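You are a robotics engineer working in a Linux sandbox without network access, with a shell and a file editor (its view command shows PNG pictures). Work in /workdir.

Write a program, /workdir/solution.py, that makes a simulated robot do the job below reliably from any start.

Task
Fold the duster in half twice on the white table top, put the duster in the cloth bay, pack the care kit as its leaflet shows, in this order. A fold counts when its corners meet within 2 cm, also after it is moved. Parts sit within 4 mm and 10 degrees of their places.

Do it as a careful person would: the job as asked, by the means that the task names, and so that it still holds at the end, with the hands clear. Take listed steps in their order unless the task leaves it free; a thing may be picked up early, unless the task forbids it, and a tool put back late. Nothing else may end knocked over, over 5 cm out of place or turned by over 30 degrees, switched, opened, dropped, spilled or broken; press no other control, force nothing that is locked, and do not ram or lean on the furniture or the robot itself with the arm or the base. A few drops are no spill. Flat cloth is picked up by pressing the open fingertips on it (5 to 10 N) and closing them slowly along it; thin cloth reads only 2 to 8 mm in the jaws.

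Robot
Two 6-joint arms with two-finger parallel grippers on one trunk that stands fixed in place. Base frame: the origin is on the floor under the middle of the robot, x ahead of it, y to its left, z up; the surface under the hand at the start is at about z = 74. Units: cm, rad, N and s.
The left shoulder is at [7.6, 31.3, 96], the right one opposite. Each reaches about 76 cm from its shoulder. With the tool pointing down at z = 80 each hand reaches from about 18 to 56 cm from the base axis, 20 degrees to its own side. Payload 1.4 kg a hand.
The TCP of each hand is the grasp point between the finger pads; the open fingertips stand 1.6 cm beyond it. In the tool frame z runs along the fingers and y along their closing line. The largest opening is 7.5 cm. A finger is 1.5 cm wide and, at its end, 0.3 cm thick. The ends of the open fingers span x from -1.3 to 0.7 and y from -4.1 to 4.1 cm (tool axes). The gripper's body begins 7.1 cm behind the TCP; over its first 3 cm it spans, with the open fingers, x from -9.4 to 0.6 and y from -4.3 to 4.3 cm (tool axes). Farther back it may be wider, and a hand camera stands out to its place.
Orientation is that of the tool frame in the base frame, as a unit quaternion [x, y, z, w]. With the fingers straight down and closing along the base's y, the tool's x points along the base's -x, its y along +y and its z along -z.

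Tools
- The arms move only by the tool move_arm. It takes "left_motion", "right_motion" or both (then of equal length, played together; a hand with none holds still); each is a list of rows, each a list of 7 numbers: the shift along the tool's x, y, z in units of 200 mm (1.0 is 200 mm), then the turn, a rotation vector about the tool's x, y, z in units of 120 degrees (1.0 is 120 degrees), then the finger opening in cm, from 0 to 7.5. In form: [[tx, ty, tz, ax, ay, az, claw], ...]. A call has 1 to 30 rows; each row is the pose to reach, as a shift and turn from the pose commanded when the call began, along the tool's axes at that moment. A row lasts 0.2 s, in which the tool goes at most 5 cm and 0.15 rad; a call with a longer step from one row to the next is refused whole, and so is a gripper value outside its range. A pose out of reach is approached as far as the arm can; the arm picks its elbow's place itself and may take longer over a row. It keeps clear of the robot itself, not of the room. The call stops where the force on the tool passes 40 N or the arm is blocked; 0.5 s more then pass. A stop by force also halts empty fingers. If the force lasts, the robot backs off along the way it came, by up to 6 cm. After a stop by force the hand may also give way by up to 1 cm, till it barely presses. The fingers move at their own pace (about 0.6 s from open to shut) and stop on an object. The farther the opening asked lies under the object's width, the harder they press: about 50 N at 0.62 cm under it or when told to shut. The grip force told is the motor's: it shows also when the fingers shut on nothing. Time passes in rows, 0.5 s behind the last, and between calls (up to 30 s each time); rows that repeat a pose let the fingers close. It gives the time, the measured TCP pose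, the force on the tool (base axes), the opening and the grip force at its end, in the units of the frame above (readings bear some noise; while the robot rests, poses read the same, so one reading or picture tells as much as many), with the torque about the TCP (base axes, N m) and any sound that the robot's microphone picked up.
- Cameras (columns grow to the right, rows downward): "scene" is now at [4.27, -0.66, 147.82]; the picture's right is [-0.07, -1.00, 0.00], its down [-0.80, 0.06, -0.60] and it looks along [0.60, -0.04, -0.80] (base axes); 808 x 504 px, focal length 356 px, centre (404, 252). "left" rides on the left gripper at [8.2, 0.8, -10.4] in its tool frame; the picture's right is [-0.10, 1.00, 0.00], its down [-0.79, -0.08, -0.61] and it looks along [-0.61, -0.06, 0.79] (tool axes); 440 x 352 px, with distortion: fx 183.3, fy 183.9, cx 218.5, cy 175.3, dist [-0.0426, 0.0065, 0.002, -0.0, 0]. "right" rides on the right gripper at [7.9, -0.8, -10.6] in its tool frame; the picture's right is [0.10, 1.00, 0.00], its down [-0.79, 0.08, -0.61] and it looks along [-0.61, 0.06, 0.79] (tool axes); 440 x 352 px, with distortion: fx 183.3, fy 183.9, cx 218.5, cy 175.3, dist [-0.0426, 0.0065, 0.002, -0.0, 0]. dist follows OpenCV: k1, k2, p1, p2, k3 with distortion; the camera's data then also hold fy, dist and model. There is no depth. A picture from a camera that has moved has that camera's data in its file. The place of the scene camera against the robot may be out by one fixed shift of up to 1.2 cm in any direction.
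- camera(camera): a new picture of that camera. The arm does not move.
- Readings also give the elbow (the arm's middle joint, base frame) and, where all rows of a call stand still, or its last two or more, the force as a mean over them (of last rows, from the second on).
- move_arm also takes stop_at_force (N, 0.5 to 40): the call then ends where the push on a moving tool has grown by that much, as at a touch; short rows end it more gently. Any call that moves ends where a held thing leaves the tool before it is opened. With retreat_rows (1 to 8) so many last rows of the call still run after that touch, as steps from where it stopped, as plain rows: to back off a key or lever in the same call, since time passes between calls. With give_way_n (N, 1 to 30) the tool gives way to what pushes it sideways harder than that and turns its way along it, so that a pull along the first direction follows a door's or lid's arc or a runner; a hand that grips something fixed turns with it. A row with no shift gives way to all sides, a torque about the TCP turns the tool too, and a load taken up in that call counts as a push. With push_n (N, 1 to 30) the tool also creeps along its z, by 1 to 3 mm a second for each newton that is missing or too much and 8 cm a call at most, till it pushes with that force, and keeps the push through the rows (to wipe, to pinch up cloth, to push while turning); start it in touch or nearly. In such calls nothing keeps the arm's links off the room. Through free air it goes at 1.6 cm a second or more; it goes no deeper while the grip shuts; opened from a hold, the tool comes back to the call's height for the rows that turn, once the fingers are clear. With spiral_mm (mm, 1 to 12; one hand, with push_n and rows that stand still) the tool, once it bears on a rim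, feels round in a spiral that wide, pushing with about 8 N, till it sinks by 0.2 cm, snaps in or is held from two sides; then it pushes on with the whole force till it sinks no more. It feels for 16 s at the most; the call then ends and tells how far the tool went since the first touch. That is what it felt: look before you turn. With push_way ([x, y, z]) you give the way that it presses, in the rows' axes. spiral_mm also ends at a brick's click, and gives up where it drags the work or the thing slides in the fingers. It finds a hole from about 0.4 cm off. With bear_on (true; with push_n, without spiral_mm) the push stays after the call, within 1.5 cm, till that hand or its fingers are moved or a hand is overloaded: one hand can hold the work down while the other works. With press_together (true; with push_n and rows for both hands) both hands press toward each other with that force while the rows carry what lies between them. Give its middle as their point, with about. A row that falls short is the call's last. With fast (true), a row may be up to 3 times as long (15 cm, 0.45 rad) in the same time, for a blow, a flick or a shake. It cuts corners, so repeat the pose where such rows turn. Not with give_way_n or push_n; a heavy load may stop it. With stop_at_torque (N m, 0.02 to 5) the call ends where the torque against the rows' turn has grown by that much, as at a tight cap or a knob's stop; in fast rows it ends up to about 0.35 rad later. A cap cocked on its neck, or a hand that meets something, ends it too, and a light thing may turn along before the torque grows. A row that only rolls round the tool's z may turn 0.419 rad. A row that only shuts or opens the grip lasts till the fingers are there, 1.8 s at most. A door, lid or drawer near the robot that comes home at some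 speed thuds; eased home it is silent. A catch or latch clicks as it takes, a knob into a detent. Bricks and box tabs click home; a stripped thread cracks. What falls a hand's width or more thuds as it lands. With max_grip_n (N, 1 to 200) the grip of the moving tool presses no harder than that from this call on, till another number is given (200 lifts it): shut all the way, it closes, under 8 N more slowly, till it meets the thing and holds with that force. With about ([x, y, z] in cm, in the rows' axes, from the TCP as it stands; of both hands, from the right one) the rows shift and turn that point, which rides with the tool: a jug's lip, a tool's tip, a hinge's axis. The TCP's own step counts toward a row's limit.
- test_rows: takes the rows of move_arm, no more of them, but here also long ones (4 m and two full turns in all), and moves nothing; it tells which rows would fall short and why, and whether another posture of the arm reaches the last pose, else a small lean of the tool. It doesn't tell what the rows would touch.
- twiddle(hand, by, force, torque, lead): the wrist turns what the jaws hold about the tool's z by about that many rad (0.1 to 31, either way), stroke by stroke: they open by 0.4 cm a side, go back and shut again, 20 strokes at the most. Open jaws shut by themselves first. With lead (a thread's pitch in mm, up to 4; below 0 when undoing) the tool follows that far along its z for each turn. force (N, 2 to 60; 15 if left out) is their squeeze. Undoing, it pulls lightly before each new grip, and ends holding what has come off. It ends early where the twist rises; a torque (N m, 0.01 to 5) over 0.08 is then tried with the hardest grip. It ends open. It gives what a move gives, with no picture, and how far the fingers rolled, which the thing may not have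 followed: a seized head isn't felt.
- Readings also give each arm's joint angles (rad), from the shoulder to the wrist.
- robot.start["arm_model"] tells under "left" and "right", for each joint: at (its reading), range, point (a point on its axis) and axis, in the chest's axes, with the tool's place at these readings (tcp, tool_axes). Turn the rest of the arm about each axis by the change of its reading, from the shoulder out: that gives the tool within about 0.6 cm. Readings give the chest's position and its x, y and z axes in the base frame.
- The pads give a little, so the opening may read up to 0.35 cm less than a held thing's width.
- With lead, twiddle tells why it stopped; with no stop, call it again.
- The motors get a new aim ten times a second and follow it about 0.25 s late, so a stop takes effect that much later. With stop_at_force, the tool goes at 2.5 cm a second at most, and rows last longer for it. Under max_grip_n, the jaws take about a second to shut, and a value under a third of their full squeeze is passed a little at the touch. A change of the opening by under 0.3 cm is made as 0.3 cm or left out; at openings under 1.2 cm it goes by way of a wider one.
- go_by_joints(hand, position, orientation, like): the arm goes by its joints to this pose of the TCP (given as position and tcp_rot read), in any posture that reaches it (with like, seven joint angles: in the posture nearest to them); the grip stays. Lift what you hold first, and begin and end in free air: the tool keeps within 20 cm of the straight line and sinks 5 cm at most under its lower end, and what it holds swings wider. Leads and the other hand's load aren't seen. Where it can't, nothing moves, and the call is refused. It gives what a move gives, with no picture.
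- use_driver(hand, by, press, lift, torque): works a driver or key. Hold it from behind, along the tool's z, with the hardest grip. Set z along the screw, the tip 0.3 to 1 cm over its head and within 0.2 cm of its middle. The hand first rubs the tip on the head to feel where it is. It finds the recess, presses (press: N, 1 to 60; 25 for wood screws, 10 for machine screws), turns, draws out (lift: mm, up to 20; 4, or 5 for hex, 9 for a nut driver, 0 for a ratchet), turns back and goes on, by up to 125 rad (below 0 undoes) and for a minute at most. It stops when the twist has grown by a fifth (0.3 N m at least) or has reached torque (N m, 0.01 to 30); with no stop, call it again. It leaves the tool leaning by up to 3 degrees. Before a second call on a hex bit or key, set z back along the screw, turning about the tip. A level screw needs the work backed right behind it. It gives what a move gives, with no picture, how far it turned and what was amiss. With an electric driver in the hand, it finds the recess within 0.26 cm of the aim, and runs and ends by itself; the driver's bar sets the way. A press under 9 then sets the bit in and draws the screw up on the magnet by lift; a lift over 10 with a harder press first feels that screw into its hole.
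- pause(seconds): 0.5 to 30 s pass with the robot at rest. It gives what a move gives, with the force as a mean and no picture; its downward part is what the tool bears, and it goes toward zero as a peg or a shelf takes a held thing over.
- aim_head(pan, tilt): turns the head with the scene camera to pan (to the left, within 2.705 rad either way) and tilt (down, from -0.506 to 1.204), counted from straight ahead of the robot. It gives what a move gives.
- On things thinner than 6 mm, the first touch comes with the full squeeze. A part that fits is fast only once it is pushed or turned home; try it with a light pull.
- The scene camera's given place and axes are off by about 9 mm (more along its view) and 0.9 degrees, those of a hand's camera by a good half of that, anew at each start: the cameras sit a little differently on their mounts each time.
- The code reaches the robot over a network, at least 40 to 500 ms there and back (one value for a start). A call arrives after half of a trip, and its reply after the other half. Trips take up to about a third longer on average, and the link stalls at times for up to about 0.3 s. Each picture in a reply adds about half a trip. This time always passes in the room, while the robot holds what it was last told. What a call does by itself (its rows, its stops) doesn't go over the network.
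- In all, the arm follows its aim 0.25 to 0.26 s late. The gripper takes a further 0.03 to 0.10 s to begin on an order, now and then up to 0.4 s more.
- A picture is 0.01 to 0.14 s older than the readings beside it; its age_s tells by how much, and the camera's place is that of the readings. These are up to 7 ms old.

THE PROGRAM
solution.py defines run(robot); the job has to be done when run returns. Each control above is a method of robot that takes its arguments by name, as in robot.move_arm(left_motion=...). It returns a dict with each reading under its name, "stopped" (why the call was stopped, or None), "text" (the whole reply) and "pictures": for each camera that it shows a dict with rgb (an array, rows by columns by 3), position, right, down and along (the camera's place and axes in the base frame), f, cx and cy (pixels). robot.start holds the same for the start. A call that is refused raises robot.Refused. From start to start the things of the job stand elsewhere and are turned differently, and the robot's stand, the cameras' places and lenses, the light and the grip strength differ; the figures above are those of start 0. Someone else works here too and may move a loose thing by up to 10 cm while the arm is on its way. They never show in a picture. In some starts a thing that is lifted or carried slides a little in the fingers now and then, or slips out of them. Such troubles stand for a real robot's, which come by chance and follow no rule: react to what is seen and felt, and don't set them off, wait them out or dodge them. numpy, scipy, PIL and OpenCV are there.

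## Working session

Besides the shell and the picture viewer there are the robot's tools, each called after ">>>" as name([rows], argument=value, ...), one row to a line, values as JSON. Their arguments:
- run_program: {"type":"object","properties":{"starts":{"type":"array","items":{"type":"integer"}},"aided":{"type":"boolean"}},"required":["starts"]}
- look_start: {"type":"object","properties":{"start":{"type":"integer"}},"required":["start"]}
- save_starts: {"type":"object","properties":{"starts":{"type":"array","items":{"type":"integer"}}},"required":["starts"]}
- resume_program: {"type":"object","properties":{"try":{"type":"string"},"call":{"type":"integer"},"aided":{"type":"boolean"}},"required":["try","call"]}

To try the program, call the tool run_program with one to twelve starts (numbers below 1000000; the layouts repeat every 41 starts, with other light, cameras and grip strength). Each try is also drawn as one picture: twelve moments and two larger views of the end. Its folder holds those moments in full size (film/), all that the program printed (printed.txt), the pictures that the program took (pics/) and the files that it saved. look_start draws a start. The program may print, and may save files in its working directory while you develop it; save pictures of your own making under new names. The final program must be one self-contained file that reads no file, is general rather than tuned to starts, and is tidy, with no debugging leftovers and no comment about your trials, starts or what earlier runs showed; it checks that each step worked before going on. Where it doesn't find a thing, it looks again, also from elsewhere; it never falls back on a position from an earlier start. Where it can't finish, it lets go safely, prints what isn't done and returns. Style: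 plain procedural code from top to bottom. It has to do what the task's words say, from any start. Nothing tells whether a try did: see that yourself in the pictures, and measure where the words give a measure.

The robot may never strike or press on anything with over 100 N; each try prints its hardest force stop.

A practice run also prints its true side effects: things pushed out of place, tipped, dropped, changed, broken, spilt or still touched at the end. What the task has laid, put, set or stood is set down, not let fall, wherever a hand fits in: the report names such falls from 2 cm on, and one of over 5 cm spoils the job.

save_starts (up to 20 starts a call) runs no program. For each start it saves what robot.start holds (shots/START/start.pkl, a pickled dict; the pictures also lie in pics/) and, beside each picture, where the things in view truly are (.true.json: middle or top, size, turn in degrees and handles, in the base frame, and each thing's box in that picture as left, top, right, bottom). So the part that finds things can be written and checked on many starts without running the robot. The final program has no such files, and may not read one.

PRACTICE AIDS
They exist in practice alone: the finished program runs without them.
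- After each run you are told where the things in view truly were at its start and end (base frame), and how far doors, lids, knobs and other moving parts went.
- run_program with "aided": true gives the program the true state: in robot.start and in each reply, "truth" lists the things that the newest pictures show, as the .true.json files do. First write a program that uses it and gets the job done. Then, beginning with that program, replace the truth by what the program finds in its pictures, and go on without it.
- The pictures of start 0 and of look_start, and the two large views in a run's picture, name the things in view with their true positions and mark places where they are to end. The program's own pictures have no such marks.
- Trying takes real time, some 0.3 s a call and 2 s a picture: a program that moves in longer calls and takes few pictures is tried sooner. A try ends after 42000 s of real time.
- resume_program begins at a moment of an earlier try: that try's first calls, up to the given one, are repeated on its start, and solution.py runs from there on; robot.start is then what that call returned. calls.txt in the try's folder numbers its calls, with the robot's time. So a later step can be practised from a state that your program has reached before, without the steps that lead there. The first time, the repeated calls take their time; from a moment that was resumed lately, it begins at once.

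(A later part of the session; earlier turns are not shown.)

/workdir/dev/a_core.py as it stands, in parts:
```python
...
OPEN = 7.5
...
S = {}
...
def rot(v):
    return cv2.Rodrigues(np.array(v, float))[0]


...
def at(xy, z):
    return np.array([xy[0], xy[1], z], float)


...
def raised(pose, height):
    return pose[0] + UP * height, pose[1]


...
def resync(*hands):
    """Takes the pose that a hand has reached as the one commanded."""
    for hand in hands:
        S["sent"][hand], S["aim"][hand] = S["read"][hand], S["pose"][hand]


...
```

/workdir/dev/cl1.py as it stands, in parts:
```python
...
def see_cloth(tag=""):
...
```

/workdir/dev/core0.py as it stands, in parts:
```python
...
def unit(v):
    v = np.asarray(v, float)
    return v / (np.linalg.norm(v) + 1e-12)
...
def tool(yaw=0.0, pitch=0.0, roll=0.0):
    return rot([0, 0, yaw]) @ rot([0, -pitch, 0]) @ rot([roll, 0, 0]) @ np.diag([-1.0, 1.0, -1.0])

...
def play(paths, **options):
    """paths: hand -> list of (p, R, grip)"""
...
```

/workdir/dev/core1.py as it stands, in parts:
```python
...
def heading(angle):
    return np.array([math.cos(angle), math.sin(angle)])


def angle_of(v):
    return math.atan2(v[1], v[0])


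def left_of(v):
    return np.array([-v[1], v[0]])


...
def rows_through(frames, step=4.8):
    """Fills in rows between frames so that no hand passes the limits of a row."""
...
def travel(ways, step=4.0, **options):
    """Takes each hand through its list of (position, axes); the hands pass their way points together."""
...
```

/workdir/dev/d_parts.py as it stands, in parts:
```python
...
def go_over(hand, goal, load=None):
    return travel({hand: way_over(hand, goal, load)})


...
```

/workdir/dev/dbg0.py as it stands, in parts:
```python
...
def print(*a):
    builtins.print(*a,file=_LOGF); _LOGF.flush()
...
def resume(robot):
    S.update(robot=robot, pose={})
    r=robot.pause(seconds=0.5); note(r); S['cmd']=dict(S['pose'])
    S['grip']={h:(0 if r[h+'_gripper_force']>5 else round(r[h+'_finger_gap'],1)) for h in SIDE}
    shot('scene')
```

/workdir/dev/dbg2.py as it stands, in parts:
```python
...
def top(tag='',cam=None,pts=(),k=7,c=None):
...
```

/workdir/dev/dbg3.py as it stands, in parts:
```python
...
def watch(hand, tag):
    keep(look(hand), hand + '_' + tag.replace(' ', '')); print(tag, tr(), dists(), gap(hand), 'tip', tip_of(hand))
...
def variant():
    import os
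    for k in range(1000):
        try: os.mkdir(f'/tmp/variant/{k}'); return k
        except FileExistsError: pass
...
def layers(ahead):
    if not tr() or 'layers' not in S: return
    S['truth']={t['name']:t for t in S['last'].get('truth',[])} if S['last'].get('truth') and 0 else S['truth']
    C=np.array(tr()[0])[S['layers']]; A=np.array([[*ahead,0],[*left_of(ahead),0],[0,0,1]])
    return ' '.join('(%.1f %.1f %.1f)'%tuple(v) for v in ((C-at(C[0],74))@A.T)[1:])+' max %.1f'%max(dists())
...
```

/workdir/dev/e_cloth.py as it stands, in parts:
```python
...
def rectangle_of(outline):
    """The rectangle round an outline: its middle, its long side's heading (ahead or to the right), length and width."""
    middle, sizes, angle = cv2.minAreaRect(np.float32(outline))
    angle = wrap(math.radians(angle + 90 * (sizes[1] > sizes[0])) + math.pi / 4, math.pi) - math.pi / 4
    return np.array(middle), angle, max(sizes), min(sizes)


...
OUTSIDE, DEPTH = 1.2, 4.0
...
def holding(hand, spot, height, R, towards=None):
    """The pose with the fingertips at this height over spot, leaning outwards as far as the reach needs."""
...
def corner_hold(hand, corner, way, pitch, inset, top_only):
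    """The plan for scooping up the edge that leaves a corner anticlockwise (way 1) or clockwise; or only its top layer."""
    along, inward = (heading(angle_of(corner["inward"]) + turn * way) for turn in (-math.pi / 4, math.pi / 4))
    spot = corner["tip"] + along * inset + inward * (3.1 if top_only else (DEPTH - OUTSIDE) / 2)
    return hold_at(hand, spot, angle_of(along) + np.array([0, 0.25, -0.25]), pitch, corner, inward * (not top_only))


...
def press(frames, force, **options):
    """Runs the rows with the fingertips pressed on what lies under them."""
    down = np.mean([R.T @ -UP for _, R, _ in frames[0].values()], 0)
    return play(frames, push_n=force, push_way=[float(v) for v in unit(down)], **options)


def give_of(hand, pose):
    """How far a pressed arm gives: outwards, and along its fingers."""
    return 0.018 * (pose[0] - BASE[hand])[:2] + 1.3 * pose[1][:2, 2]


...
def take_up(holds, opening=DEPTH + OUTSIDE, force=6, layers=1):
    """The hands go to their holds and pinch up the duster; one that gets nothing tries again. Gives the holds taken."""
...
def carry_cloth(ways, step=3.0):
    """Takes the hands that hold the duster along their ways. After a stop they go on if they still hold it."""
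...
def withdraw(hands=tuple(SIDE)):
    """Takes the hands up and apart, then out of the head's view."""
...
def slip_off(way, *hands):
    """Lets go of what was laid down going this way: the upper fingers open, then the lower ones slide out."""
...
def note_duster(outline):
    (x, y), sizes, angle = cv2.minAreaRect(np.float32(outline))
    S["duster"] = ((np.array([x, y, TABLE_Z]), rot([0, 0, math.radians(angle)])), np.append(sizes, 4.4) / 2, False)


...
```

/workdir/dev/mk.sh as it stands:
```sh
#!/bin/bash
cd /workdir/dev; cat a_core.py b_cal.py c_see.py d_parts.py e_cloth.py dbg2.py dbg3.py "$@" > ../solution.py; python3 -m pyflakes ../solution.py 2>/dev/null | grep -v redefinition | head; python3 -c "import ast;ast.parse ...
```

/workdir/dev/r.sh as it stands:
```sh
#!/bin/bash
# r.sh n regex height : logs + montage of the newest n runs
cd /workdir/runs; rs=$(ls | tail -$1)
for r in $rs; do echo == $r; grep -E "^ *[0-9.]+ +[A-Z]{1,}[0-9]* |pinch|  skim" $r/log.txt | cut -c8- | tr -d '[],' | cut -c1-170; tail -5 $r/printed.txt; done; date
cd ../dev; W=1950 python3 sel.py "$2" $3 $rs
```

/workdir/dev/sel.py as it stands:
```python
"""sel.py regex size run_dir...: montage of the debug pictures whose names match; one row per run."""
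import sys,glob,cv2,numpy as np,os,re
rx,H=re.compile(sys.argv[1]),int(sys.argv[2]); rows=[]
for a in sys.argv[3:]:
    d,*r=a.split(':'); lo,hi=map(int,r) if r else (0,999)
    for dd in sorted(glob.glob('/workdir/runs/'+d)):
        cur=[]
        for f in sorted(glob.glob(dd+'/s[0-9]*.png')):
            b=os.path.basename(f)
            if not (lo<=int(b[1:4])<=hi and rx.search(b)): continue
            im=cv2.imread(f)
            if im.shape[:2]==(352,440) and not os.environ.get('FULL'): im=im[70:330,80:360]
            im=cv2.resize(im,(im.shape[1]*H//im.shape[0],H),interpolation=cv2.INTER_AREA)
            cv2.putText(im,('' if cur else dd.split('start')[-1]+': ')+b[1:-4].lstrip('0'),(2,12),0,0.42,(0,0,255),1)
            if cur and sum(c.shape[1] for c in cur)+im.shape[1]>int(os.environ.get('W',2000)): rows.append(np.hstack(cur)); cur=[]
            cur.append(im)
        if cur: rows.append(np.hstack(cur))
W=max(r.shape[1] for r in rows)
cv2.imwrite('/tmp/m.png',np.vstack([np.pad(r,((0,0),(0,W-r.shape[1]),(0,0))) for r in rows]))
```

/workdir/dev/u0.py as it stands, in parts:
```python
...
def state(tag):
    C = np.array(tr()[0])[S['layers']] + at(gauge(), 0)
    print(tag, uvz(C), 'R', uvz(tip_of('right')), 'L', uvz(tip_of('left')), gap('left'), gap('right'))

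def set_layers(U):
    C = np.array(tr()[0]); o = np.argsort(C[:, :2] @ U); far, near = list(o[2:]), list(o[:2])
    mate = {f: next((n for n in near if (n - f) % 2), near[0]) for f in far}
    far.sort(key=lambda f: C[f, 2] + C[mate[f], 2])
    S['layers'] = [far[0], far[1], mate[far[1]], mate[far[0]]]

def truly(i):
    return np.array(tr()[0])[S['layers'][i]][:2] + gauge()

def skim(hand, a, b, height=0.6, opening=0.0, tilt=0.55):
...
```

```bash
/workdir/dev/r.sh 4 'got|_a[0-9]|down|released|end' 200
```

```text
== 106_start7
   pinch right 32.34  6.29 down -0.38 -0.77  0.12 got 0.29 0.5  0.13 gap 0.3 59.9 (0 array(12.7  1.1))
GOT 12.3 12.4 0.7 12.7 12.4 0.8 -16.5 14.5 0.4 -16.2 14.1 0.4 R -13.9 1.8 1.8 L -59.8 -7.7 24.4 7.46 0.3
GOT 14.4 14.4 0.7 14.8 14.4 0.8 -14.4 14.8 0.4 -14.1 14.4 0.4 R -11.2 2.3 1.8 L -56.3 -10.0 24.4 7.46 0.3
A1 14.2 14.5 0.7 14.6 14.5 0.8 -9.2 8.3 0.3 -8.8 8.0 1.0 R -3.4 1.5 6.2 L -56.3 -9.9 24.4 7.46 0.3
A3 14.2 14.5 0.7 14.7 14.5 0.7 0.9 10.4 2.4 1.2 10.6 2.4 R 7.7 1.8 4.4 L -56.3 -10.0 24.5 7.46 0.26
DOWN 14.2 14.5 0.7 14.7 14.5 0.8 3.8 11.3 0.7 4.1 10.7 2.0 R 10.9 1.7 1.5 L -56.3 -10.0 24.5 7.46 0.26
R (0.5 0.0 0.8) (-10.3 -2.7 0.7) (-10.0 -3.3 1.3) max 11.1
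END (0.5 0.0 0.8) (-10.3 -2.7 0.7) (-10.0 -3.3 1.3) max 11.1
== 107_start7
   pinch right 33.84  6.23 down -0.35 -0.8   0.15 got 0.34 0.75 0.18 gap 0.23 55.9 (0 array(11.3  1. ))
GOT 11.6 13.0 0.7 12.0 13.0 0.8 -17.2 12.0 0.4 -16.8 13.8 0.2 R -14.1 3.2 1.8 L -59.8 -7.7 24.4 7.46 0.23
GOT 14.4 14.4 0.7 14.8 14.4 0.8 -14.4 12.6 0.4 -14.0 14.4 0.2 R -11.0 3.9 1.8 L -56.4 -8.3 24.4 7.46 0.23
A1 14.0 14.8 0.7 14.4 14.8 0.8 -9.5 7.7 4.3 -9.6 8.3 3.8 R -3.3 3.0 6.3 L -56.4 -8.3 24.4 7.46 0.23
A3 14.0 14.8 0.7 14.4 14.8 0.8 2.6 11.7 2.8 2.8 11.1 2.9 R 7.8 3.3 4.5 L -56.4 -8.3 24.4 7.46 0.23
DOWN 14.0 14.8 0.7 14.4 14.8 0.7 5.3 11.4 3.9 5.4 10.8 3.9 R 10.7 3.5 1.9 L -56.4 -8.3 24.4 7.46 0.23
R (0.5 0.0 0.4) (-1.2 -0.8 0.6) (-0.0 0.4 0.6) max 1.9
END (0.5 0.0 0.4) (-1.2 -0.8 0.6) (-0.0 0.4 0.6) max 1.9
== 108_start7
   pinch right 33.74  6.33 down -0.43 -0.88  0.19 got 0.44 0.67 0.17 gap 0.23 37.1 (0 array(11.4  1. ))
GOT 11.7 13.2 0.7 12.1 13.3 0.8 -17.2 13.5 0.5 -16.7 14.1 0.5 R -14.1 3.2 1.7 L -59.8 -7.7 24.4 7.46 0.23
GOT 14.4 14.4 0.7 14.8 14.5 0.8 -14.5 13.8 0.5 -14.0 14.4 0.5 R -11.0 3.6 1.7 L -56.4 -8.8 24.4 7.46 0.23
A1 14.3 14.6 0.7 14.7 14.7 0.8 -11.1 9.2 0.7 -9.7 8.3 1.3 R -3.3 3.2 4.6 L -56.4 -8.7 24.4 7.46 0.23
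A3 14.2 15.1 0.7 14.7 15.2 0.8 0.3 11.6 2.8 1.4 10.0 2.5 R 7.8 3.4 3.3 L -56.4 -8.8 24.4 7.46 0.23
DOWN 14.3 15.9 0.7 14.7 16.0 0.8 3.4 11.2 4.4 4.5 9.7 3.7 R 11.1 3.8 1.7 L -56.4 -8.8 24.4 7.46 0.23
R (0.5 0.2 0.7) (-4.2 -0.9 0.7) (-2.3 -0.1 0.5) max 4.8
END (0.5 0.2 0.7) (-4.2 -0.9 0.7) (-2.3 -0.1 0.5) max 4.8
== 109_start7
   pinch right 32.94  6.36 down -0.36 -0.71  0.12 got 0.26 0.49 0.14 gap 0.26 59.9 (0 array(12.2  1. ))
GOT 11.9 12.7 0.7 12.3 12.8 0.8 -17.0 12.9 0.7 -16.5 13.7 0.5 R -14.1 2.4 1.8 L -59.8 -7.7 24.4 7.46 0.26
GOT 14.4 14.4 0.7 14.8 14.5 0.8 -14.5 13.6 0.7 -14.0 14.4 0.5 R -11.2 3.1 1.8 L -56.5 -8.5 24.4 7.46 0.26
A1 13.7 14.7 0.7 14.1 14.7 0.7 -8.1 5.1 3.5 -8.9 6.1 3.7 R -3.2 2.3 8.7 L -56.5 -8.5 24.4 7.46 0.26
A3 13.7 14.7 0.7 14.1 14.7 0.7 1.8 10.4 4.4 2.1 10.8 3.9 R 7.7 2.6 6.2 L -56.5 -8.5 24.4 7.46 0.26
DOWN 13.7 14.7 0.7 14.1 14.7 0.7 5.1 11.2 3.9 5.2 11.9 3.7 R 10.5 2.7 1.6 L -56.5 -8.5 24.4 7.46 0.26
R (0.5 0.1 0.5) (-0.9 -0.9 0.6) (0.6 0.0 0.5) max 1.8
END (0.5 0.1 0.5) (-0.9 -0.9 0.6) (0.6 0.0 0.5) max 1.8
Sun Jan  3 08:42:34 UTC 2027
```

View /tmp/m.png

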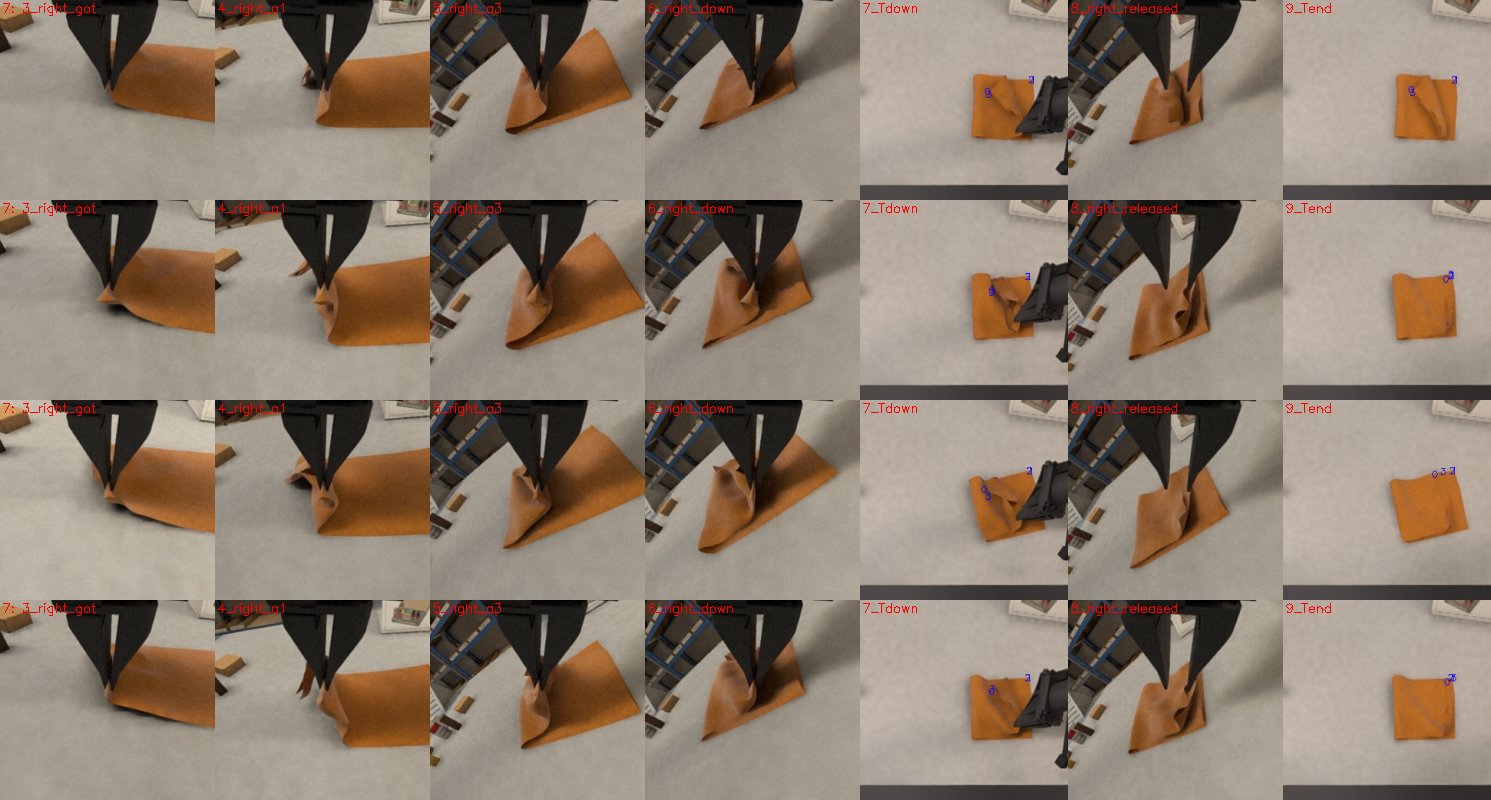

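```bash
cd /workdir/dev
cat >> u0.py <<'EOF'
def end_view(tag):
    O, U = S['frame']; V = left_of(U)
    S['grip']['right'] = OPEN
    travel({'right': [holding('right', O + U * 9 + V * 6.5, 6.5, tool(angle_of(-U), 0.15))]})
    watch('right', tag); print(tag.upper(), layers(U))

def pin(spot, yaw, pitch, opening):
    S['grip']['left'] = opening
    pose = holding('left', spot, 0.5, tool(yaw, pitch))
    go_over('left', raised(pose, 4))
    play(rows_through([{'left': (*raised(pose, up), opening)} for up in (1.2, 0.3, 0.3)], 2.0))
    press([{'left': (pose[0] - at(give_of('left', pose), 0) * min(k / 4, 1), pose[1], opening)} for k in range(7)], 6, bear_on=True)

EOF
cat > n9.py <<'EOF'
def run(robot):
    global DEPTH
    v = variant() % 4; print('variant', v)
    resume(robot, '082_start7', 'half34'); S['share'] = 0
    outline = see_cloth('loop'); note_duster(outline)
    middle, angle, length, width = rectangle_of(outline)
    U = heading(angle); V = left_of(U); O = middle - V * width / 2
    S['frame'] = (O, U); set_layers(U); print(O, U)
    K = {'tip': O - U * length / 2, 'inward': unit(U + V)}
    inset, high, trail, twist, DEPTH = [(1.2, 10, 0.9, -0.5, 4), (2.2, 10, 0.9, 0, 4), (1.2, 10, 0.75, 0, 4), (1.8, 10, 0.9, 0, 2.4)][v]
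    hold = corner_hold('right', K, -1, 0.15, inset, False)
    hold = take_up({'right': hold}, DEPTH + OUTSIDE, layers=2)['right']
    watch('right', 'got')
    U = unit(truly(0) - truly(3)); V = left_of(U); O = truly(0) - 14.4 * U - 14.4 * V; S['frame'] = (O, U); state('GOT')
    def pose(u, v_, z, trail, yaw=0.0):
        return holding('right', O + U * u + V * v_, z, rot([0, 0, yaw]) @ rot(at(V * trail, 0)) @ tool(angle_of(V), 0.15))
    def go(*a):
        carry_cloth({'right': [pose(*a)]}, 1.2)
    stations = [(-8, inset, 0.75 * high, 0), (-3, inset, high, 0.2), (3, inset, high, 0.5, twist / 2), (8, inset, 0.67 * high, trail, twist)]
    for k, s in enumerate(stations):
        go(*s)
        if k == 3: watch('right', 'a%d' % k); state('A%d' % k)
    O = truly(0) - 14.4 * U - 14.4 * V; S['frame'] = (O, U)
    u1 = 11.9 + (4 - DEPTH) * 0.8
    go(u1, inset, 1.2, trail, twist); go(u1, inset, 1.2, trail, twist)
    watch('right', 'down'); top('down'); state('DOWN')
    if v == 2:
        frames = []
        for u, v_, z, t, o in [(u1, inset, 1.2, trail, 1.0), (u1 - 0.5, inset, 1.4, 0.5, 3), (u1 - 1, inset + 0.5, 1.4, 0.2, 6), (u1 - 1.5, inset + 1, 1.4, 0, 7.4), (10.5, 7, 1.3, 0, 7.4), (12, 11.5, 1.3, 0, 7.4), (16, 14.5, 1.3, 0, 7.4), (16, 14.5, 5, 0, 7.4)]:
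            p, R = pose(u, v_, z, t)
            frames.append({'right': (p + R[:, 1] * np.sign(R[:2, 1] @ U) * o / 2, R, o)})
        play(rows_through(frames, 0.9))
    else:
        slip_off(U, 'right')
    watch('right', 'released'); print('R', layers(U))
    end_view('side')
    if v in (1, 3):
        O = truly(0) - 14.4 * U - 14.4 * V; S['frame'] = (O, U)
        travel({'right': [pose(14, 5, 6, 0.6)]})
        pin(O + 2.5 * U + 7 * V, angle_of(U), 0.7, 7.0)
        watch('left', 'pinned'); state('PINNED')
        skim('right', O + 7.5 * U + 1.8 * V, O + 17 * U + 1.2 * V, tilt=0.65)
        watch('left', 'skim'); state('S')
        skim('right', O + 7.5 * U + 7 * V, O + 16.5 * U + 15 * V, tilt=0.65)
        watch('left', 'skim'); state('S')
        resync('left'); travel({'left': [raised(S['aim']['left'], 5)]}, 1.5); withdraw(['left'])
        end_view('side2')
    withdraw(); top('end'); print('END', layers(U))
EOF
./mk.sh u0.py n9.py; rm -rf /tmp/variant; mkdir -p /tmp/variant
```

```text
(no output)
```

>>> resume_program(try="082_start7", call=421, aided=true)

```text
start 7: the program ran to its end; ended at 537 s after 36 calls; force stops 0; side effects: none; picture: runs/110_start7/film.png
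truly, at the start (base frame, cm): duster middle [38.2, -7.2, 76.0], its own corners [[35.4, -12.6, 74.1], [43.7, -16.1, 74.1], [33.9, -11.5, 77.5], [33.6, 4.1, 74.1]], 21% lying open; white table top top [46.0, -7.0, 74.0], turned -90.0 degrees; cloth bay top [39.5, -39.5, 74.4], turned -90.0 degrees; worktop oil bottle middle [22.2, 23.3, 79.6], turned 63.0 degrees; green beeswax tin middle [23.9, 35.4, 76.3], turned 66.0 degrees; touch up pot middle [40.4, 30.3, 76.9], turned -177.0 degrees; cork block middle [49.1, 24.3, 77.7], turned 154.0 degrees; brown filler stick middle [41.5, 24.4, 77.0], turned 149.0 degrees; white filler stick middle [53.2, 8.3, 77.0], turned -5.0 degrees; black filler stick middle [36.1, 15.5, 77.0], turned 90.0 degrees; yellow filler stick middle [22.9, 12.4, 77.0], turned -117.0 degrees; care kit caddy middle [33.1, -39.5, 75.7], turned -90.0 degrees; care kit leaflet middle [66.0, -35.8, 87.3], turned -98.0 degrees
truly, at the end (base frame, cm): duster middle [36.8, -12.3, 74.5], its own corners [[42.0, -11.5, 74.8], [44.2, -18.8, 74.7], [44.2, -18.4, 74.6], [42.2, -12.5, 75.6]], 24% lying open; white table top top [46.0, -7.0, 74.0], turned -90.0 degrees; cloth bay top [42.8, -47.4, 74.4], turned -93.0 degrees; worktop oil bottle middle [35.8, 39.2, 79.6], turned 126.0 degrees; green beeswax tin middle [23.9, 35.4, 76.3], turned 66.0 degrees; touch up pot middle [40.4, 30.3, 76.9], turned -177.0 degrees; cork block middle [51.1, 28.6, 75.3], turned 156.0 degrees; brown filler stick middle [41.5, 24.4, 77.0], turned 149.0 degrees; white filler stick middle [45.7, 37.2, 77.0], turned -79.0 degrees; black filler stick middle [27.8, 45.4, 77.0], turned 126.0 degrees; yellow filler stick middle [31.9, 27.1, 77.0], turned -95.0 degrees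; care kit caddy middle [36.4, -47.1, 75.7], turned -93.0 degrees; folded shorts middle [31.0, 73.8, 76.4], turned -89.0 degrees; folded shorts middle [30.4, 72.9, 74.8], turned -91.0 degrees
```

>>> resume_program(try="082_start7", call=421, aided=true)

```text
start 7: the program ran to its end; ended at 575 s after 53 calls; force stops 0; side effects: none; picture: runs/111_start7/film.png
truly, at the start (base frame, cm): duster middle [38.2, -7.2, 76.0], its own corners [[35.4, -12.6, 74.1], [43.7, -16.1, 74.1], [33.9, -11.5, 77.5], [33.6, 4.1, 74.1]], 21% lying open; white table top top [46.0, -7.0, 74.0], turned -90.0 degrees; cloth bay top [39.5, -39.5, 74.4], turned -90.0 degrees; worktop oil bottle middle [22.2, 23.3, 79.6], turned 63.0 degrees; green beeswax tin middle [23.9, 35.4, 76.3], turned 66.0 degrees; touch up pot middle [40.4, 30.3, 76.9], turned -177.0 degrees; cork block middle [49.1, 24.3, 77.7], turned 154.0 degrees; brown filler stick middle [41.5, 24.4, 77.0], turned 149.0 degrees; white filler stick middle [53.2, 8.3, 77.0], turned -5.0 degrees; black filler stick middle [36.1, 15.5, 77.0], turned 90.0 degrees; yellow filler stick middle [22.9, 12.4, 77.0], turned -117.0 degrees; care kit caddy middle [33.1, -39.5, 75.7], turned -90.0 degrees; care kit leaflet middle [66.0, -35.8, 87.3], turned -98.0 degrees
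truly, at the end (base frame, cm): duster middle [38.3, -13.6, 74.5], its own corners [[30.1, -2.2, 74.3], [46.2, -20.7, 74.6], [45.9, -20.7, 74.6], [43.9, -24.2, 75.0]], 35% lying open; white table top top [46.0, -7.0, 74.0], turned -90.0 degrees; cloth bay top [42.8, -47.4, 74.4], turned -93.0 degrees; worktop oil bottle middle [35.8, 39.2, 79.6], turned 126.0 degrees; green beeswax tin middle [23.9, 35.4, 76.3], turned 66.0 degrees; touch up pot middle [40.4, 30.3, 76.9], turned -177.0 degrees; cork block middle [51.1, 28.6, 75.3], turned 156.0 degrees; brown filler stick middle [41.5, 24.4, 77.0], turned 149.0 degrees; white filler stick middle [45.7, 37.2, 77.0], turned -79.0 degrees; black filler stick middle [27.8, 45.4, 77.0], turned 126.0 degrees; yellow filler stick middle [31.9, 27.1, 77.0], turned -95.0 degrees; care kit caddy middle [36.4, -47.1, 75.7], turned -93.0 degrees; folded shorts middle [31.0, 73.8, 76.4], turned -89.0 degrees; folded shorts middle [30.4, 72.9, 74.8], turned -91.0 degrees
```

>>> resume_program(try="082_start7", call=421, aided=true)

```text
start 7: the program ran to its end; ended at 539 s after 30 calls; force stops 0; side effects: none; picture: runs/112_start7/film.png
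truly, at the start (base frame, cm): duster middle [38.2, -7.2, 76.0], its own corners [[35.4, -12.6, 74.1], [43.7, -16.1, 74.1], [33.9, -11.5, 77.5], [33.6, 4.1, 74.1]], 21% lying open; white table top top [46.0, -7.0, 74.0], turned -90.0 degrees; cloth bay top [39.5, -39.5, 74.4], turned -90.0 degrees; worktop oil bottle middle [22.2, 23.3, 79.6], turned 63.0 degrees; green beeswax tin middle [23.9, 35.4, 76.3], turned 66.0 degrees; touch up pot middle [40.4, 30.3, 76.9], turned -177.0 degrees; cork block middle [49.1, 24.3, 77.7], turned 154.0 degrees; brown filler stick middle [41.5, 24.4, 77.0], turned 149.0 degrees; white filler stick middle [53.2, 8.3, 77.0], turned -5.0 degrees; black filler stick middle [36.1, 15.5, 77.0], turned 90.0 degrees; yellow filler stick middle [22.9, 12.4, 77.0], turned -117.0 degrees; care kit caddy middle [33.1, -39.5, 75.7], turned -90.0 degrees; care kit leaflet middle [66.0, -35.8, 87.3], turned -98.0 degrees
truly, at the end (base frame, cm): duster middle [36.7, -13.6, 74.5], its own corners [[41.1, -10.0, 75.7], [45.7, -18.0, 74.7], [45.4, -17.6, 74.6], [42.2, -11.5, 76.9]], 26% lying open; white table top top [46.0, -7.0, 74.0], turned -90.0 degrees; cloth bay top [42.8, -47.4, 74.4], turned -93.0 degrees; worktop oil bottle middle [35.8, 39.2, 79.6], turned 126.0 degrees; green beeswax tin middle [23.9, 35.4, 76.3], turned 66.0 degrees; touch up pot middle [40.4, 30.3, 76.9], turned -177.0 degrees; cork block middle [51.1, 28.6, 75.3], turned 156.0 degrees; brown filler stick middle [41.5, 24.4, 77.0], turned 149.0 degrees; white filler stick middle [45.7, 37.2, 77.0], turned -79.0 degrees; black filler stick middle [27.8, 45.4, 77.0], turned 126.0 degrees; yellow filler stick middle [31.9, 27.1, 77.0], turned -95.0 degrees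; care kit caddy middle [36.4, -47.1, 75.7], turned -93.0 degrees; folded shorts middle [31.0, 73.8, 76.4], turned -89.0 degrees; folded shorts middle [30.4, 72.9, 74.8], turned -91.0 degrees
```

>>> resume_program(try="082_start7", call=421, aided=true)

```text
start 7: the program ran to its end; ended at 580 s after 53 calls; force stops 0; side effects: none; picture: runs/113_start7/film.png
truly, at the start (base frame, cm): duster middle [38.2, -7.2, 76.0], its own corners [[35.4, -12.6, 74.1], [43.7, -16.1, 74.1], [33.9, -11.5, 77.5], [33.6, 4.1, 74.1]], 21% lying open; white table top top [46.0, -7.0, 74.0], turned -90.0 degrees; cloth bay top [39.5, -39.5, 74.4], turned -90.0 degrees; worktop oil bottle middle [22.2, 23.3, 79.6], turned 63.0 degrees; green beeswax tin middle [23.9, 35.4, 76.3], turned 66.0 degrees; touch up pot middle [40.4, 30.3, 76.9], turned -177.0 degrees; cork block middle [49.1, 24.3, 77.7], turned 154.0 degrees; brown filler stick middle [41.5, 24.4, 77.0], turned 149.0 degrees; white filler stick middle [53.2, 8.3, 77.0], turned -5.0 degrees; black filler stick middle [36.1, 15.5, 77.0], turned 90.0 degrees; yellow filler stick middle [22.9, 12.4, 77.0], turned -117.0 degrees; care kit caddy middle [33.1, -39.5, 75.7], turned -90.0 degrees; care kit leaflet middle [66.0, -35.8, 87.3], turned -98.0 degrees
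truly, at the end (base frame, cm): duster middle [37.2, -12.7, 74.3], its own corners [[44.4, -17.1, 74.4], [44.2, -21.4, 74.4], [44.5, -21.4, 74.6], [43.2, -17.9, 74.3]], 30% lying open; white table top top [46.0, -7.0, 74.0], turned -90.0 degrees; cloth bay top [42.8, -47.4, 74.4], turned -93.0 degrees; worktop oil bottle middle [35.8, 39.2, 79.6], turned 126.0 degrees; green beeswax tin middle [23.9, 35.4, 76.3], turned 66.0 degrees; touch up pot middle [40.4, 30.3, 76.9], turned -177.0 degrees; cork block middle [51.1, 28.6, 75.3], turned 156.0 degrees; brown filler stick middle [41.5, 24.4, 77.0], turned 149.0 degrees; white filler stick middle [45.7, 37.2, 77.0], turned -79.0 degrees; black filler stick middle [27.8, 45.4, 77.0], turned 126.0 degrees; yellow filler stick middle [31.9, 27.1, 77.0], turned -95.0 degrees; care kit caddy middle [36.4, -47.1, 75.7], turned -93.0 degrees; folded shorts middle [31.0, 73.8, 76.4], turned -89.0 degrees; folded shorts middle [30.4, 72.9, 74.8], turned -91.0 degrees
```

```bash
/workdir/dev/r.sh 4 'got|_a[0-9]|down|side|skim|end' 200
```

```text
== 110_start7
   pinch right 31.94  6.41 down -0.36 -0.79  0.14 got 0.21 0.54 0.14 gap 0.3 37.6 (0 array(13.2  0.9))
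GOT 14.4 14.4 0.7 14.8 14.4 0.8 -14.5 14.4 0.4 -14.2 14.4 0.4 R -11.2 1.7 2.0 L -56.3 -9.7 24.4 7.46 0.3
A3 13.6 14.6 0.7 14.0 14.6 0.7 5.7 12.2 2.9 6.5 12.0 2.8 R 7.7 1.5 7.1 L -56.3 -9.7 24.4 7.46 0.3
   PLAY None "right hand out of reach approached as far as the arm can: row 1 (row 1: the arm would meet the robot's body; short by 1.0 cm and 0.0 rad)"
   PLAY None "right hand out of reach approached as far as the arm can: row 1 (row 1: the arm would meet the robot's body; short by 3.6 cm and 0.017 rad)"
   PLAY None "right hand out of reach approached as far as the arm can: row 1 (row 1: the arm would meet the robot's body; short by 2.7 cm and 0.017 rad)"
   PLAY None "right hand out of reach approached as far as the arm can: row 1 (row 1: the arm would meet the robot's body; short by 3.2 cm and 0.017 rad)"
   PLAY None "right hand out of reach approached as far as the arm can: row 1 (row 1: the arm would meet the robot's body; short by 1.1 cm and 0.0 rad)"
   PLAY None "right hand out of reach approached as far as the arm can: row 1 (row 1: the arm would meet the robot's body; short by 3.3 cm and 0.017 rad)"
   PLAY None "right hand out of reach approached as far as the arm can: row 1 (row 1: the arm would meet the robot's body; short by 2.7 cm and 0.017 rad)"
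   PLAY None "right hand out of reach approached as far as the arm can: row 1 (row 1: the arm would meet the robot's body; short by 3.3 cm and 0.017 rad)"
DOWN 14.4 14.4 0.6 14.8 14.4 0.7 7.1 12.2 2.6 8.0 12.0 2.5 R 8.7 1.3 6.8 L -55.5 -9.9 24.4 7.46 0.3
R (0.4 0.0 0.7) (-6.8 -2.4 0.8) (-5.8 -2.2 1.6) max 7.6
SIDE (0.4 0.0 0.7) (-6.8 -2.4 0.8) (-5.8 -2.2 1.6) max 7.6
END (0.4 0.0 0.7) (-6.8 -2.4 0.8) (-5.8 -2.2 1.6) max 7.6
== 111_start7
   pinch right 33.04  6.26 down -0.34 -0.8   0.18 got 0.3  0.66 0.15 gap 0.2 60.0 (0 array(12.2  1.1))
GOT 14.4 14.4 0.7 14.8 14.4 0.8 -14.4 13.3 0.5 -13.9 14.4 0.4 R -11.1 3.4 1.6 L -56.7 -7.5 24.4 7.46 0.2
A3 12.9 14.9 0.7 13.3 15.0 0.7 -1.3 0.6 1.4 2.5 5.2 3.1 R 7.7 2.7 7.1 L -56.7 -7.5 24.5 7.46 0.2
DOWN 14.4 14.4 0.7 14.8 14.5 0.7 1.0 -0.5 0.1 6.6 5.4 3.1 R 11.4 2.4 1.5 L -55.2 -8.0 24.5 7.46 0.2
R (0.4 0.1 0.7) (-15.6 -14.5 0.5) (-8.3 -8.8 2.8) max 21.7
SIDE (0.4 0.1 0.7) (-15.6 -14.5 0.5) (-8.3 -8.8 2.8) max 21.7
PINNED 15.4 14.1 0.6 15.8 14.2 0.7 -0.5 0.5 0.6 6.8 5.7 2.7 R 13.6 5.1 6.1 L 2.1 8.7 0.7 6.96 7.46
   skim 11.4 2.0 0.8 -0.2993136667832772 -0.2 1.2 1.5
   skim 16.1 1.5 0.7 -0.6 1.6 0.1
S 15.9 13.9 0.7 15.9 14.2 0.7 -0.1 0.6 0.7 8.9 5.1 2.6 R 16.4 1.1 4.0 L 2.1 8.7 0.7 6.96 0.0
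   skim 11.3 11.2 0.6 -0.5693002540122052 -2.6 -0.2 0.7
   skim 15.6 15.3 0.7 -4.5 -0.9 0.7
S 18.8 15.7 0.5 18.8 15.9 0.5 -0.0 0.5 0.2 22.2 14.0 1.3 R 16.0 15.3 4.1 L 2.1 8.7 0.7 6.96 0.0
SIDE2 (0.0 0.3 0.6) (-18.5 -15.8 0.3) (3.5 -2.0 1.0) max 26.0
END (0.0 0.3 0.6) (-18.5 -15.8 0.3) (3.5 -2.0 1.0) max 26.0
== 112_start7
   pinch right 32.04  6.31 down -0.4  -0.81  0.15 got 0.12 0.   0.12 gap 0.4 18.1 (0 array(13.1  1.5))
GOT 14.4 14.4 0.7 14.8 14.4 0.8 -14.5 14.4 0.5 -14.2 14.4 0.6 R -11.4 2.7 2.0 L -57.6 -6.4 24.4 7.46 0.4
A3 12.9 14.7 0.6 13.4 14.8 0.7 0.3 5.8 2.0 0.8 6.1 3.6 R 7.7 1.4 7.1 L -57.6 -6.4 24.5 7.46 0.4
DOWN 14.4 14.4 0.6 14.9 14.5 0.7 2.9 7.2 1.4 4.2 6.6 2.5 R 11.5 1.2 1.4 L -56.1 -6.7 24.5 7.46 0.4
R (0.4 0.3 0.7) (-7.7 -4.2 1.7) (-6.2 -3.1 2.9) max 9.3
SIDE (0.4 0.3 0.7) (-7.7 -4.2 1.7) (-6.2 -3.1 2.9) max 9.3
END (0.4 0.3 0.7) (-7.7 -4.2 1.7) (-6.2 -3.1 2.9) max 9.3
== 113_start7
   pinch right 32.57  7.08 down -0.37 -0.78  0.14 got 0.64 1.13 0.18 gap 0.17 60.0 (0 array(12.5  0.2))
GOT 14.4 14.4 0.7 14.8 14.4 0.8 -14.1 14.2 0.4 -14.0 14.4 0.4 R -12.0 1.8 1.7 L -55.8 -11.9 24.4 7.46 0.17
A3 13.9 14.7 0.7 14.3 14.7 0.8 10.3 12.0 0.2 11.2 11.6 0.2 R 7.7 2.2 7.2 L -55.8 -11.9 24.4 7.46 0.17
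DOWN 14.3 14.5 0.6 14.8 14.5 0.7 11.5 14.3 0.3 12.3 12.8 0.3 R 12.8 2.0 1.4 L -55.3 -12.1 24.4 7.46 0.17
R (0.5 0.0 0.7) (-2.8 -0.5 0.4) (-2.0 -1.6 0.3) max 3.3
SIDE (0.5 0.0 0.7) (-2.8 -0.5 0.4) (-2.0 -1.6 0.3) max 3.3
PINNED 15.8 14.3 0.6 16.3 14.3 0.7 13.3 13.7 0.5 13.8 12.8 0.3 R 13.6 5.1 6.2 L 2.0 8.6 0.9 6.96 7.49
   skim 11.7 2.0 0.6 -0.4007836749400866 0.0 0.8 1.0
   skim 16.5 1.5 0.5 -0.4 1.5 1.0
S 16.2 14.3 0.6 16.5 14.5 0.7 13.3 13.9 0.5 14.0 13.0 0.4 R 16.6 1.1 4.0 L 2.0 8.6 0.9 6.96 0.0
   skim 11.2 11.0 0.6 -0.8263172612242897 -2.3 0.8 0.5
   skim 15.8 15.2 0.5 -0.7 0.6 0.2
S 17.3 15.2 0.6 17.3 14.9 0.4 13.2 14.9 0.3 13.9 13.7 0.3 R 16.0 15.0 4.1 L 2.0 8.6 0.9 6.96 0.0
SIDE2 (0.0 -0.3 0.4) (-4.3 -0.4 0.4) (-3.4 -1.5 0.3) max 4.3
END (0.0 -0.3 0.4) (-4.3 -0.4 0.4) (-3.4 -1.5 0.3) max 4.3
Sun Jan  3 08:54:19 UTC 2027
```

View /tmp/m.png

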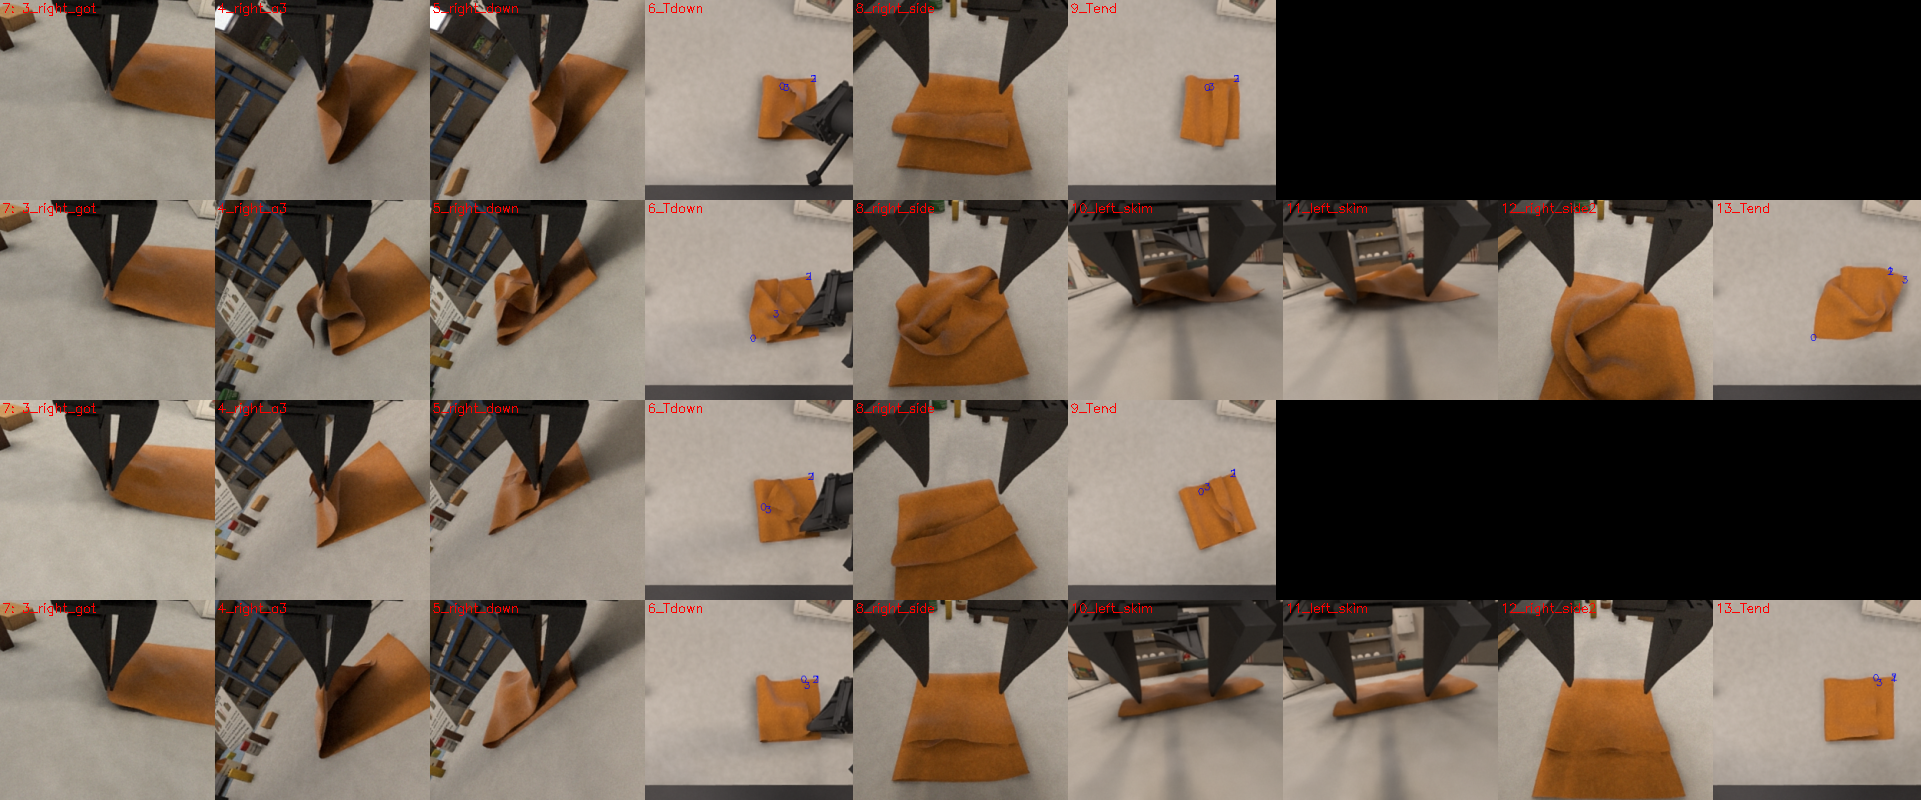

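```bash
cd /workdir/dev
cat > n9.py <<'EOF'
def run(robot):
    global DEPTH
    v = variant() % 4; print('variant', v)
    resume(robot, '082_start7', 'half34'); S['share'] = 0
    outline = see_cloth('loop'); note_duster(outline)
    middle, angle, length, width = rectangle_of(outline)
    U = heading(angle); V = left_of(U); O = middle - V * width / 2
    S['frame'] = (O, U); set_layers(U); print(O, U)
    K = {'tip': O - U * length / 2, 'inward': unit(U + V)}
    inset, high, tilts, DEPTH = [(1.8, 7, (0, 0, 0.2, 0.3, 0.4), 2.4), (3.0, 7, (0, 0, 0.2, 0.3, 0.4), 2.4), (2.4, 6, (0, 0.2, 0.4, 0.55, 0.7), 2.4), (2.4, 8, (0, 0, 0, 0.1, 0.3), 2.4)][v]
    hold = corner_hold('right', K, -1, 0.15, inset, False)
    hold = take_up({'right': hold}, DEPTH + OUTSIDE, layers=2)['right']
    watch('right', 'got')
    U = unit(truly(0) - truly(3)); V = left_of(U); O = truly(0) - 14.4 * U - 14.4 * V; S['frame'] = (O, U); state('GOT')
    def pose(u, v_, z, trail, yaw=0.0):
        return holding('right', O + U * u + V * v_, z, rot([0, 0, yaw]) @ rot(at(V * trail, 0)) @ tool(angle_of(V), 0.15))
    def go(*a):
        carry_cloth({'right': [pose(*a)]}, 1.2)
    for k, ((u, z), t) in enumerate(zip([(-9, 0.75 * high), (-3, high), (3, high), (8, 0.75 * high), (12, 2.6)], tilts)):
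        go(u, inset, z, t)
        if k: watch('right', 'a%d' % k); state('A%d' % k)
    O = truly(0) - 14.4 * U - 14.4 * V; S['frame'] = (O, U)
    go(13.2, inset, 1.2, 0.9); go(13.2, inset, 1.2, 0.9)
    watch('right', 'down'); top('down'); state('DOWN')
    slip_off(U, 'right')
    end_view('side')
    withdraw(); top('end')
EOF
sed -i "s/, 'L', uvz(tip_of('left')), gap('left')//" u0.py
./mk.sh u0.py n9.py; rm -rf /tmp/variant; mkdir -p /tmp/variant
```

```text
(no output)
```

>>> resume_program(try="082_start7", call=421, aided=true)

```text
start 7: the program ran to its end; ended at 528 s after 32 calls; force stops 0; side effects: none; picture: runs/114_start7/film.png
truly, at the start (base frame, cm): duster middle [38.2, -7.2, 76.0], its own corners [[35.4, -12.6, 74.1], [43.7, -16.1, 74.1], [33.9, -11.5, 77.5], [33.6, 4.1, 74.1]], 21% lying open; white table top top [46.0, -7.0, 74.0], turned -90.0 degrees; cloth bay top [39.5, -39.5, 74.4], turned -90.0 degrees; worktop oil bottle middle [22.2, 23.3, 79.6], turned 63.0 degrees; green beeswax tin middle [23.9, 35.4, 76.3], turned 66.0 degrees; touch up pot middle [40.4, 30.3, 76.9], turned -177.0 degrees; cork block middle [49.1, 24.3, 77.7], turned 154.0 degrees; brown filler stick middle [41.5, 24.4, 77.0], turned 149.0 degrees; white filler stick middle [53.2, 8.3, 77.0], turned -5.0 degrees; black filler stick middle [36.1, 15.5, 77.0], turned 90.0 degrees; yellow filler stick middle [22.9, 12.4, 77.0], turned -117.0 degrees; care kit caddy middle [33.1, -39.5, 75.7], turned -90.0 degrees; care kit leaflet middle [66.0, -35.8, 87.3], turned -98.0 degrees
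truly, at the end (base frame, cm): duster middle [37.1, -12.6, 74.4], its own corners [[44.3, -18.3, 74.6], [43.7, -19.9, 74.2], [43.6, -19.3, 74.3], [44.6, -18.5, 74.5]], 27% lying open; white table top top [46.0, -7.0, 74.0], turned -90.0 degrees; cloth bay top [42.8, -47.4, 74.4], turned -93.0 degrees; worktop oil bottle middle [35.8, 39.2, 79.6], turned 126.0 degrees; green beeswax tin middle [23.9, 35.4, 76.3], turned 66.0 degrees; touch up pot middle [40.4, 30.3, 76.9], turned -177.0 degrees; cork block middle [51.1, 28.6, 75.3], turned 156.0 degrees; brown filler stick middle [41.5, 24.4, 77.0], turned 149.0 degrees; white filler stick middle [45.7, 37.2, 77.0], turned -79.0 degrees; black filler stick middle [27.8, 45.4, 77.0], turned 126.0 degrees; yellow filler stick middle [31.9, 27.1, 77.0], turned -95.0 degrees; care kit caddy middle [36.4, -47.1, 75.7], turned -93.0 degrees; folded shorts middle [31.0, 73.8, 76.4], turned -89.0 degrees; folded shorts middle [30.4, 72.9, 74.8], turned -91.0 degrees
```

>>> resume_program(try="082_start7", call=421, aided=true)

```text
start 7: the program ran to its end; ended at 534 s after 32 calls; force stops 0; side effects: none; picture: runs/115_start7/film.png
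truly, at the start (base frame, cm): duster middle [38.2, -7.2, 76.0], its own corners [[35.4, -12.6, 74.1], [43.7, -16.1, 74.1], [33.9, -11.5, 77.5], [33.6, 4.1, 74.1]], 21% lying open; white table top top [46.0, -7.0, 74.0], turned -90.0 degrees; cloth bay top [39.5, -39.5, 74.4], turned -90.0 degrees; worktop oil bottle middle [22.2, 23.3, 79.6], turned 63.0 degrees; green beeswax tin middle [23.9, 35.4, 76.3], turned 66.0 degrees; touch up pot middle [40.4, 30.3, 76.9], turned -177.0 degrees; cork block middle [49.1, 24.3, 77.7], turned 154.0 degrees; brown filler stick middle [41.5, 24.4, 77.0], turned 149.0 degrees; white filler stick middle [53.2, 8.3, 77.0], turned -5.0 degrees; black filler stick middle [36.1, 15.5, 77.0], turned 90.0 degrees; yellow filler stick middle [22.9, 12.4, 77.0], turned -117.0 degrees; care kit caddy middle [33.1, -39.5, 75.7], turned -90.0 degrees; care kit leaflet middle [66.0, -35.8, 87.3], turned -98.0 degrees
truly, at the end (base frame, cm): duster middle [37.0, -12.8, 74.5], its own corners [[43.7, -14.6, 74.3], [46.0, -19.0, 74.7], [45.9, -18.4, 74.6], [43.5, -14.0, 74.3]], 30% lying open; white table top top [46.0, -7.0, 74.0], turned -90.0 degrees; cloth bay top [42.8, -47.4, 74.4], turned -93.0 degrees; worktop oil bottle middle [35.8, 39.2, 79.6], turned 126.0 degrees; green beeswax tin middle [23.9, 35.4, 76.3], turned 66.0 degrees; touch up pot middle [40.4, 30.3, 76.9], turned -177.0 degrees; cork block middle [51.1, 28.6, 75.3], turned 156.0 degrees; brown filler stick middle [41.5, 24.4, 77.0], turned 149.0 degrees; white filler stick middle [45.7, 37.2, 77.0], turned -79.0 degrees; black filler stick middle [27.8, 45.4, 77.0], turned 126.0 degrees; yellow filler stick middle [31.9, 27.1, 77.0], turned -95.0 degrees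; care kit caddy middle [36.4, -47.1, 75.7], turned -93.0 degrees; folded shorts middle [31.0, 73.8, 76.4], turned -89.0 degrees; folded shorts middle [30.4, 72.9, 74.8], turned -91.0 degrees
```

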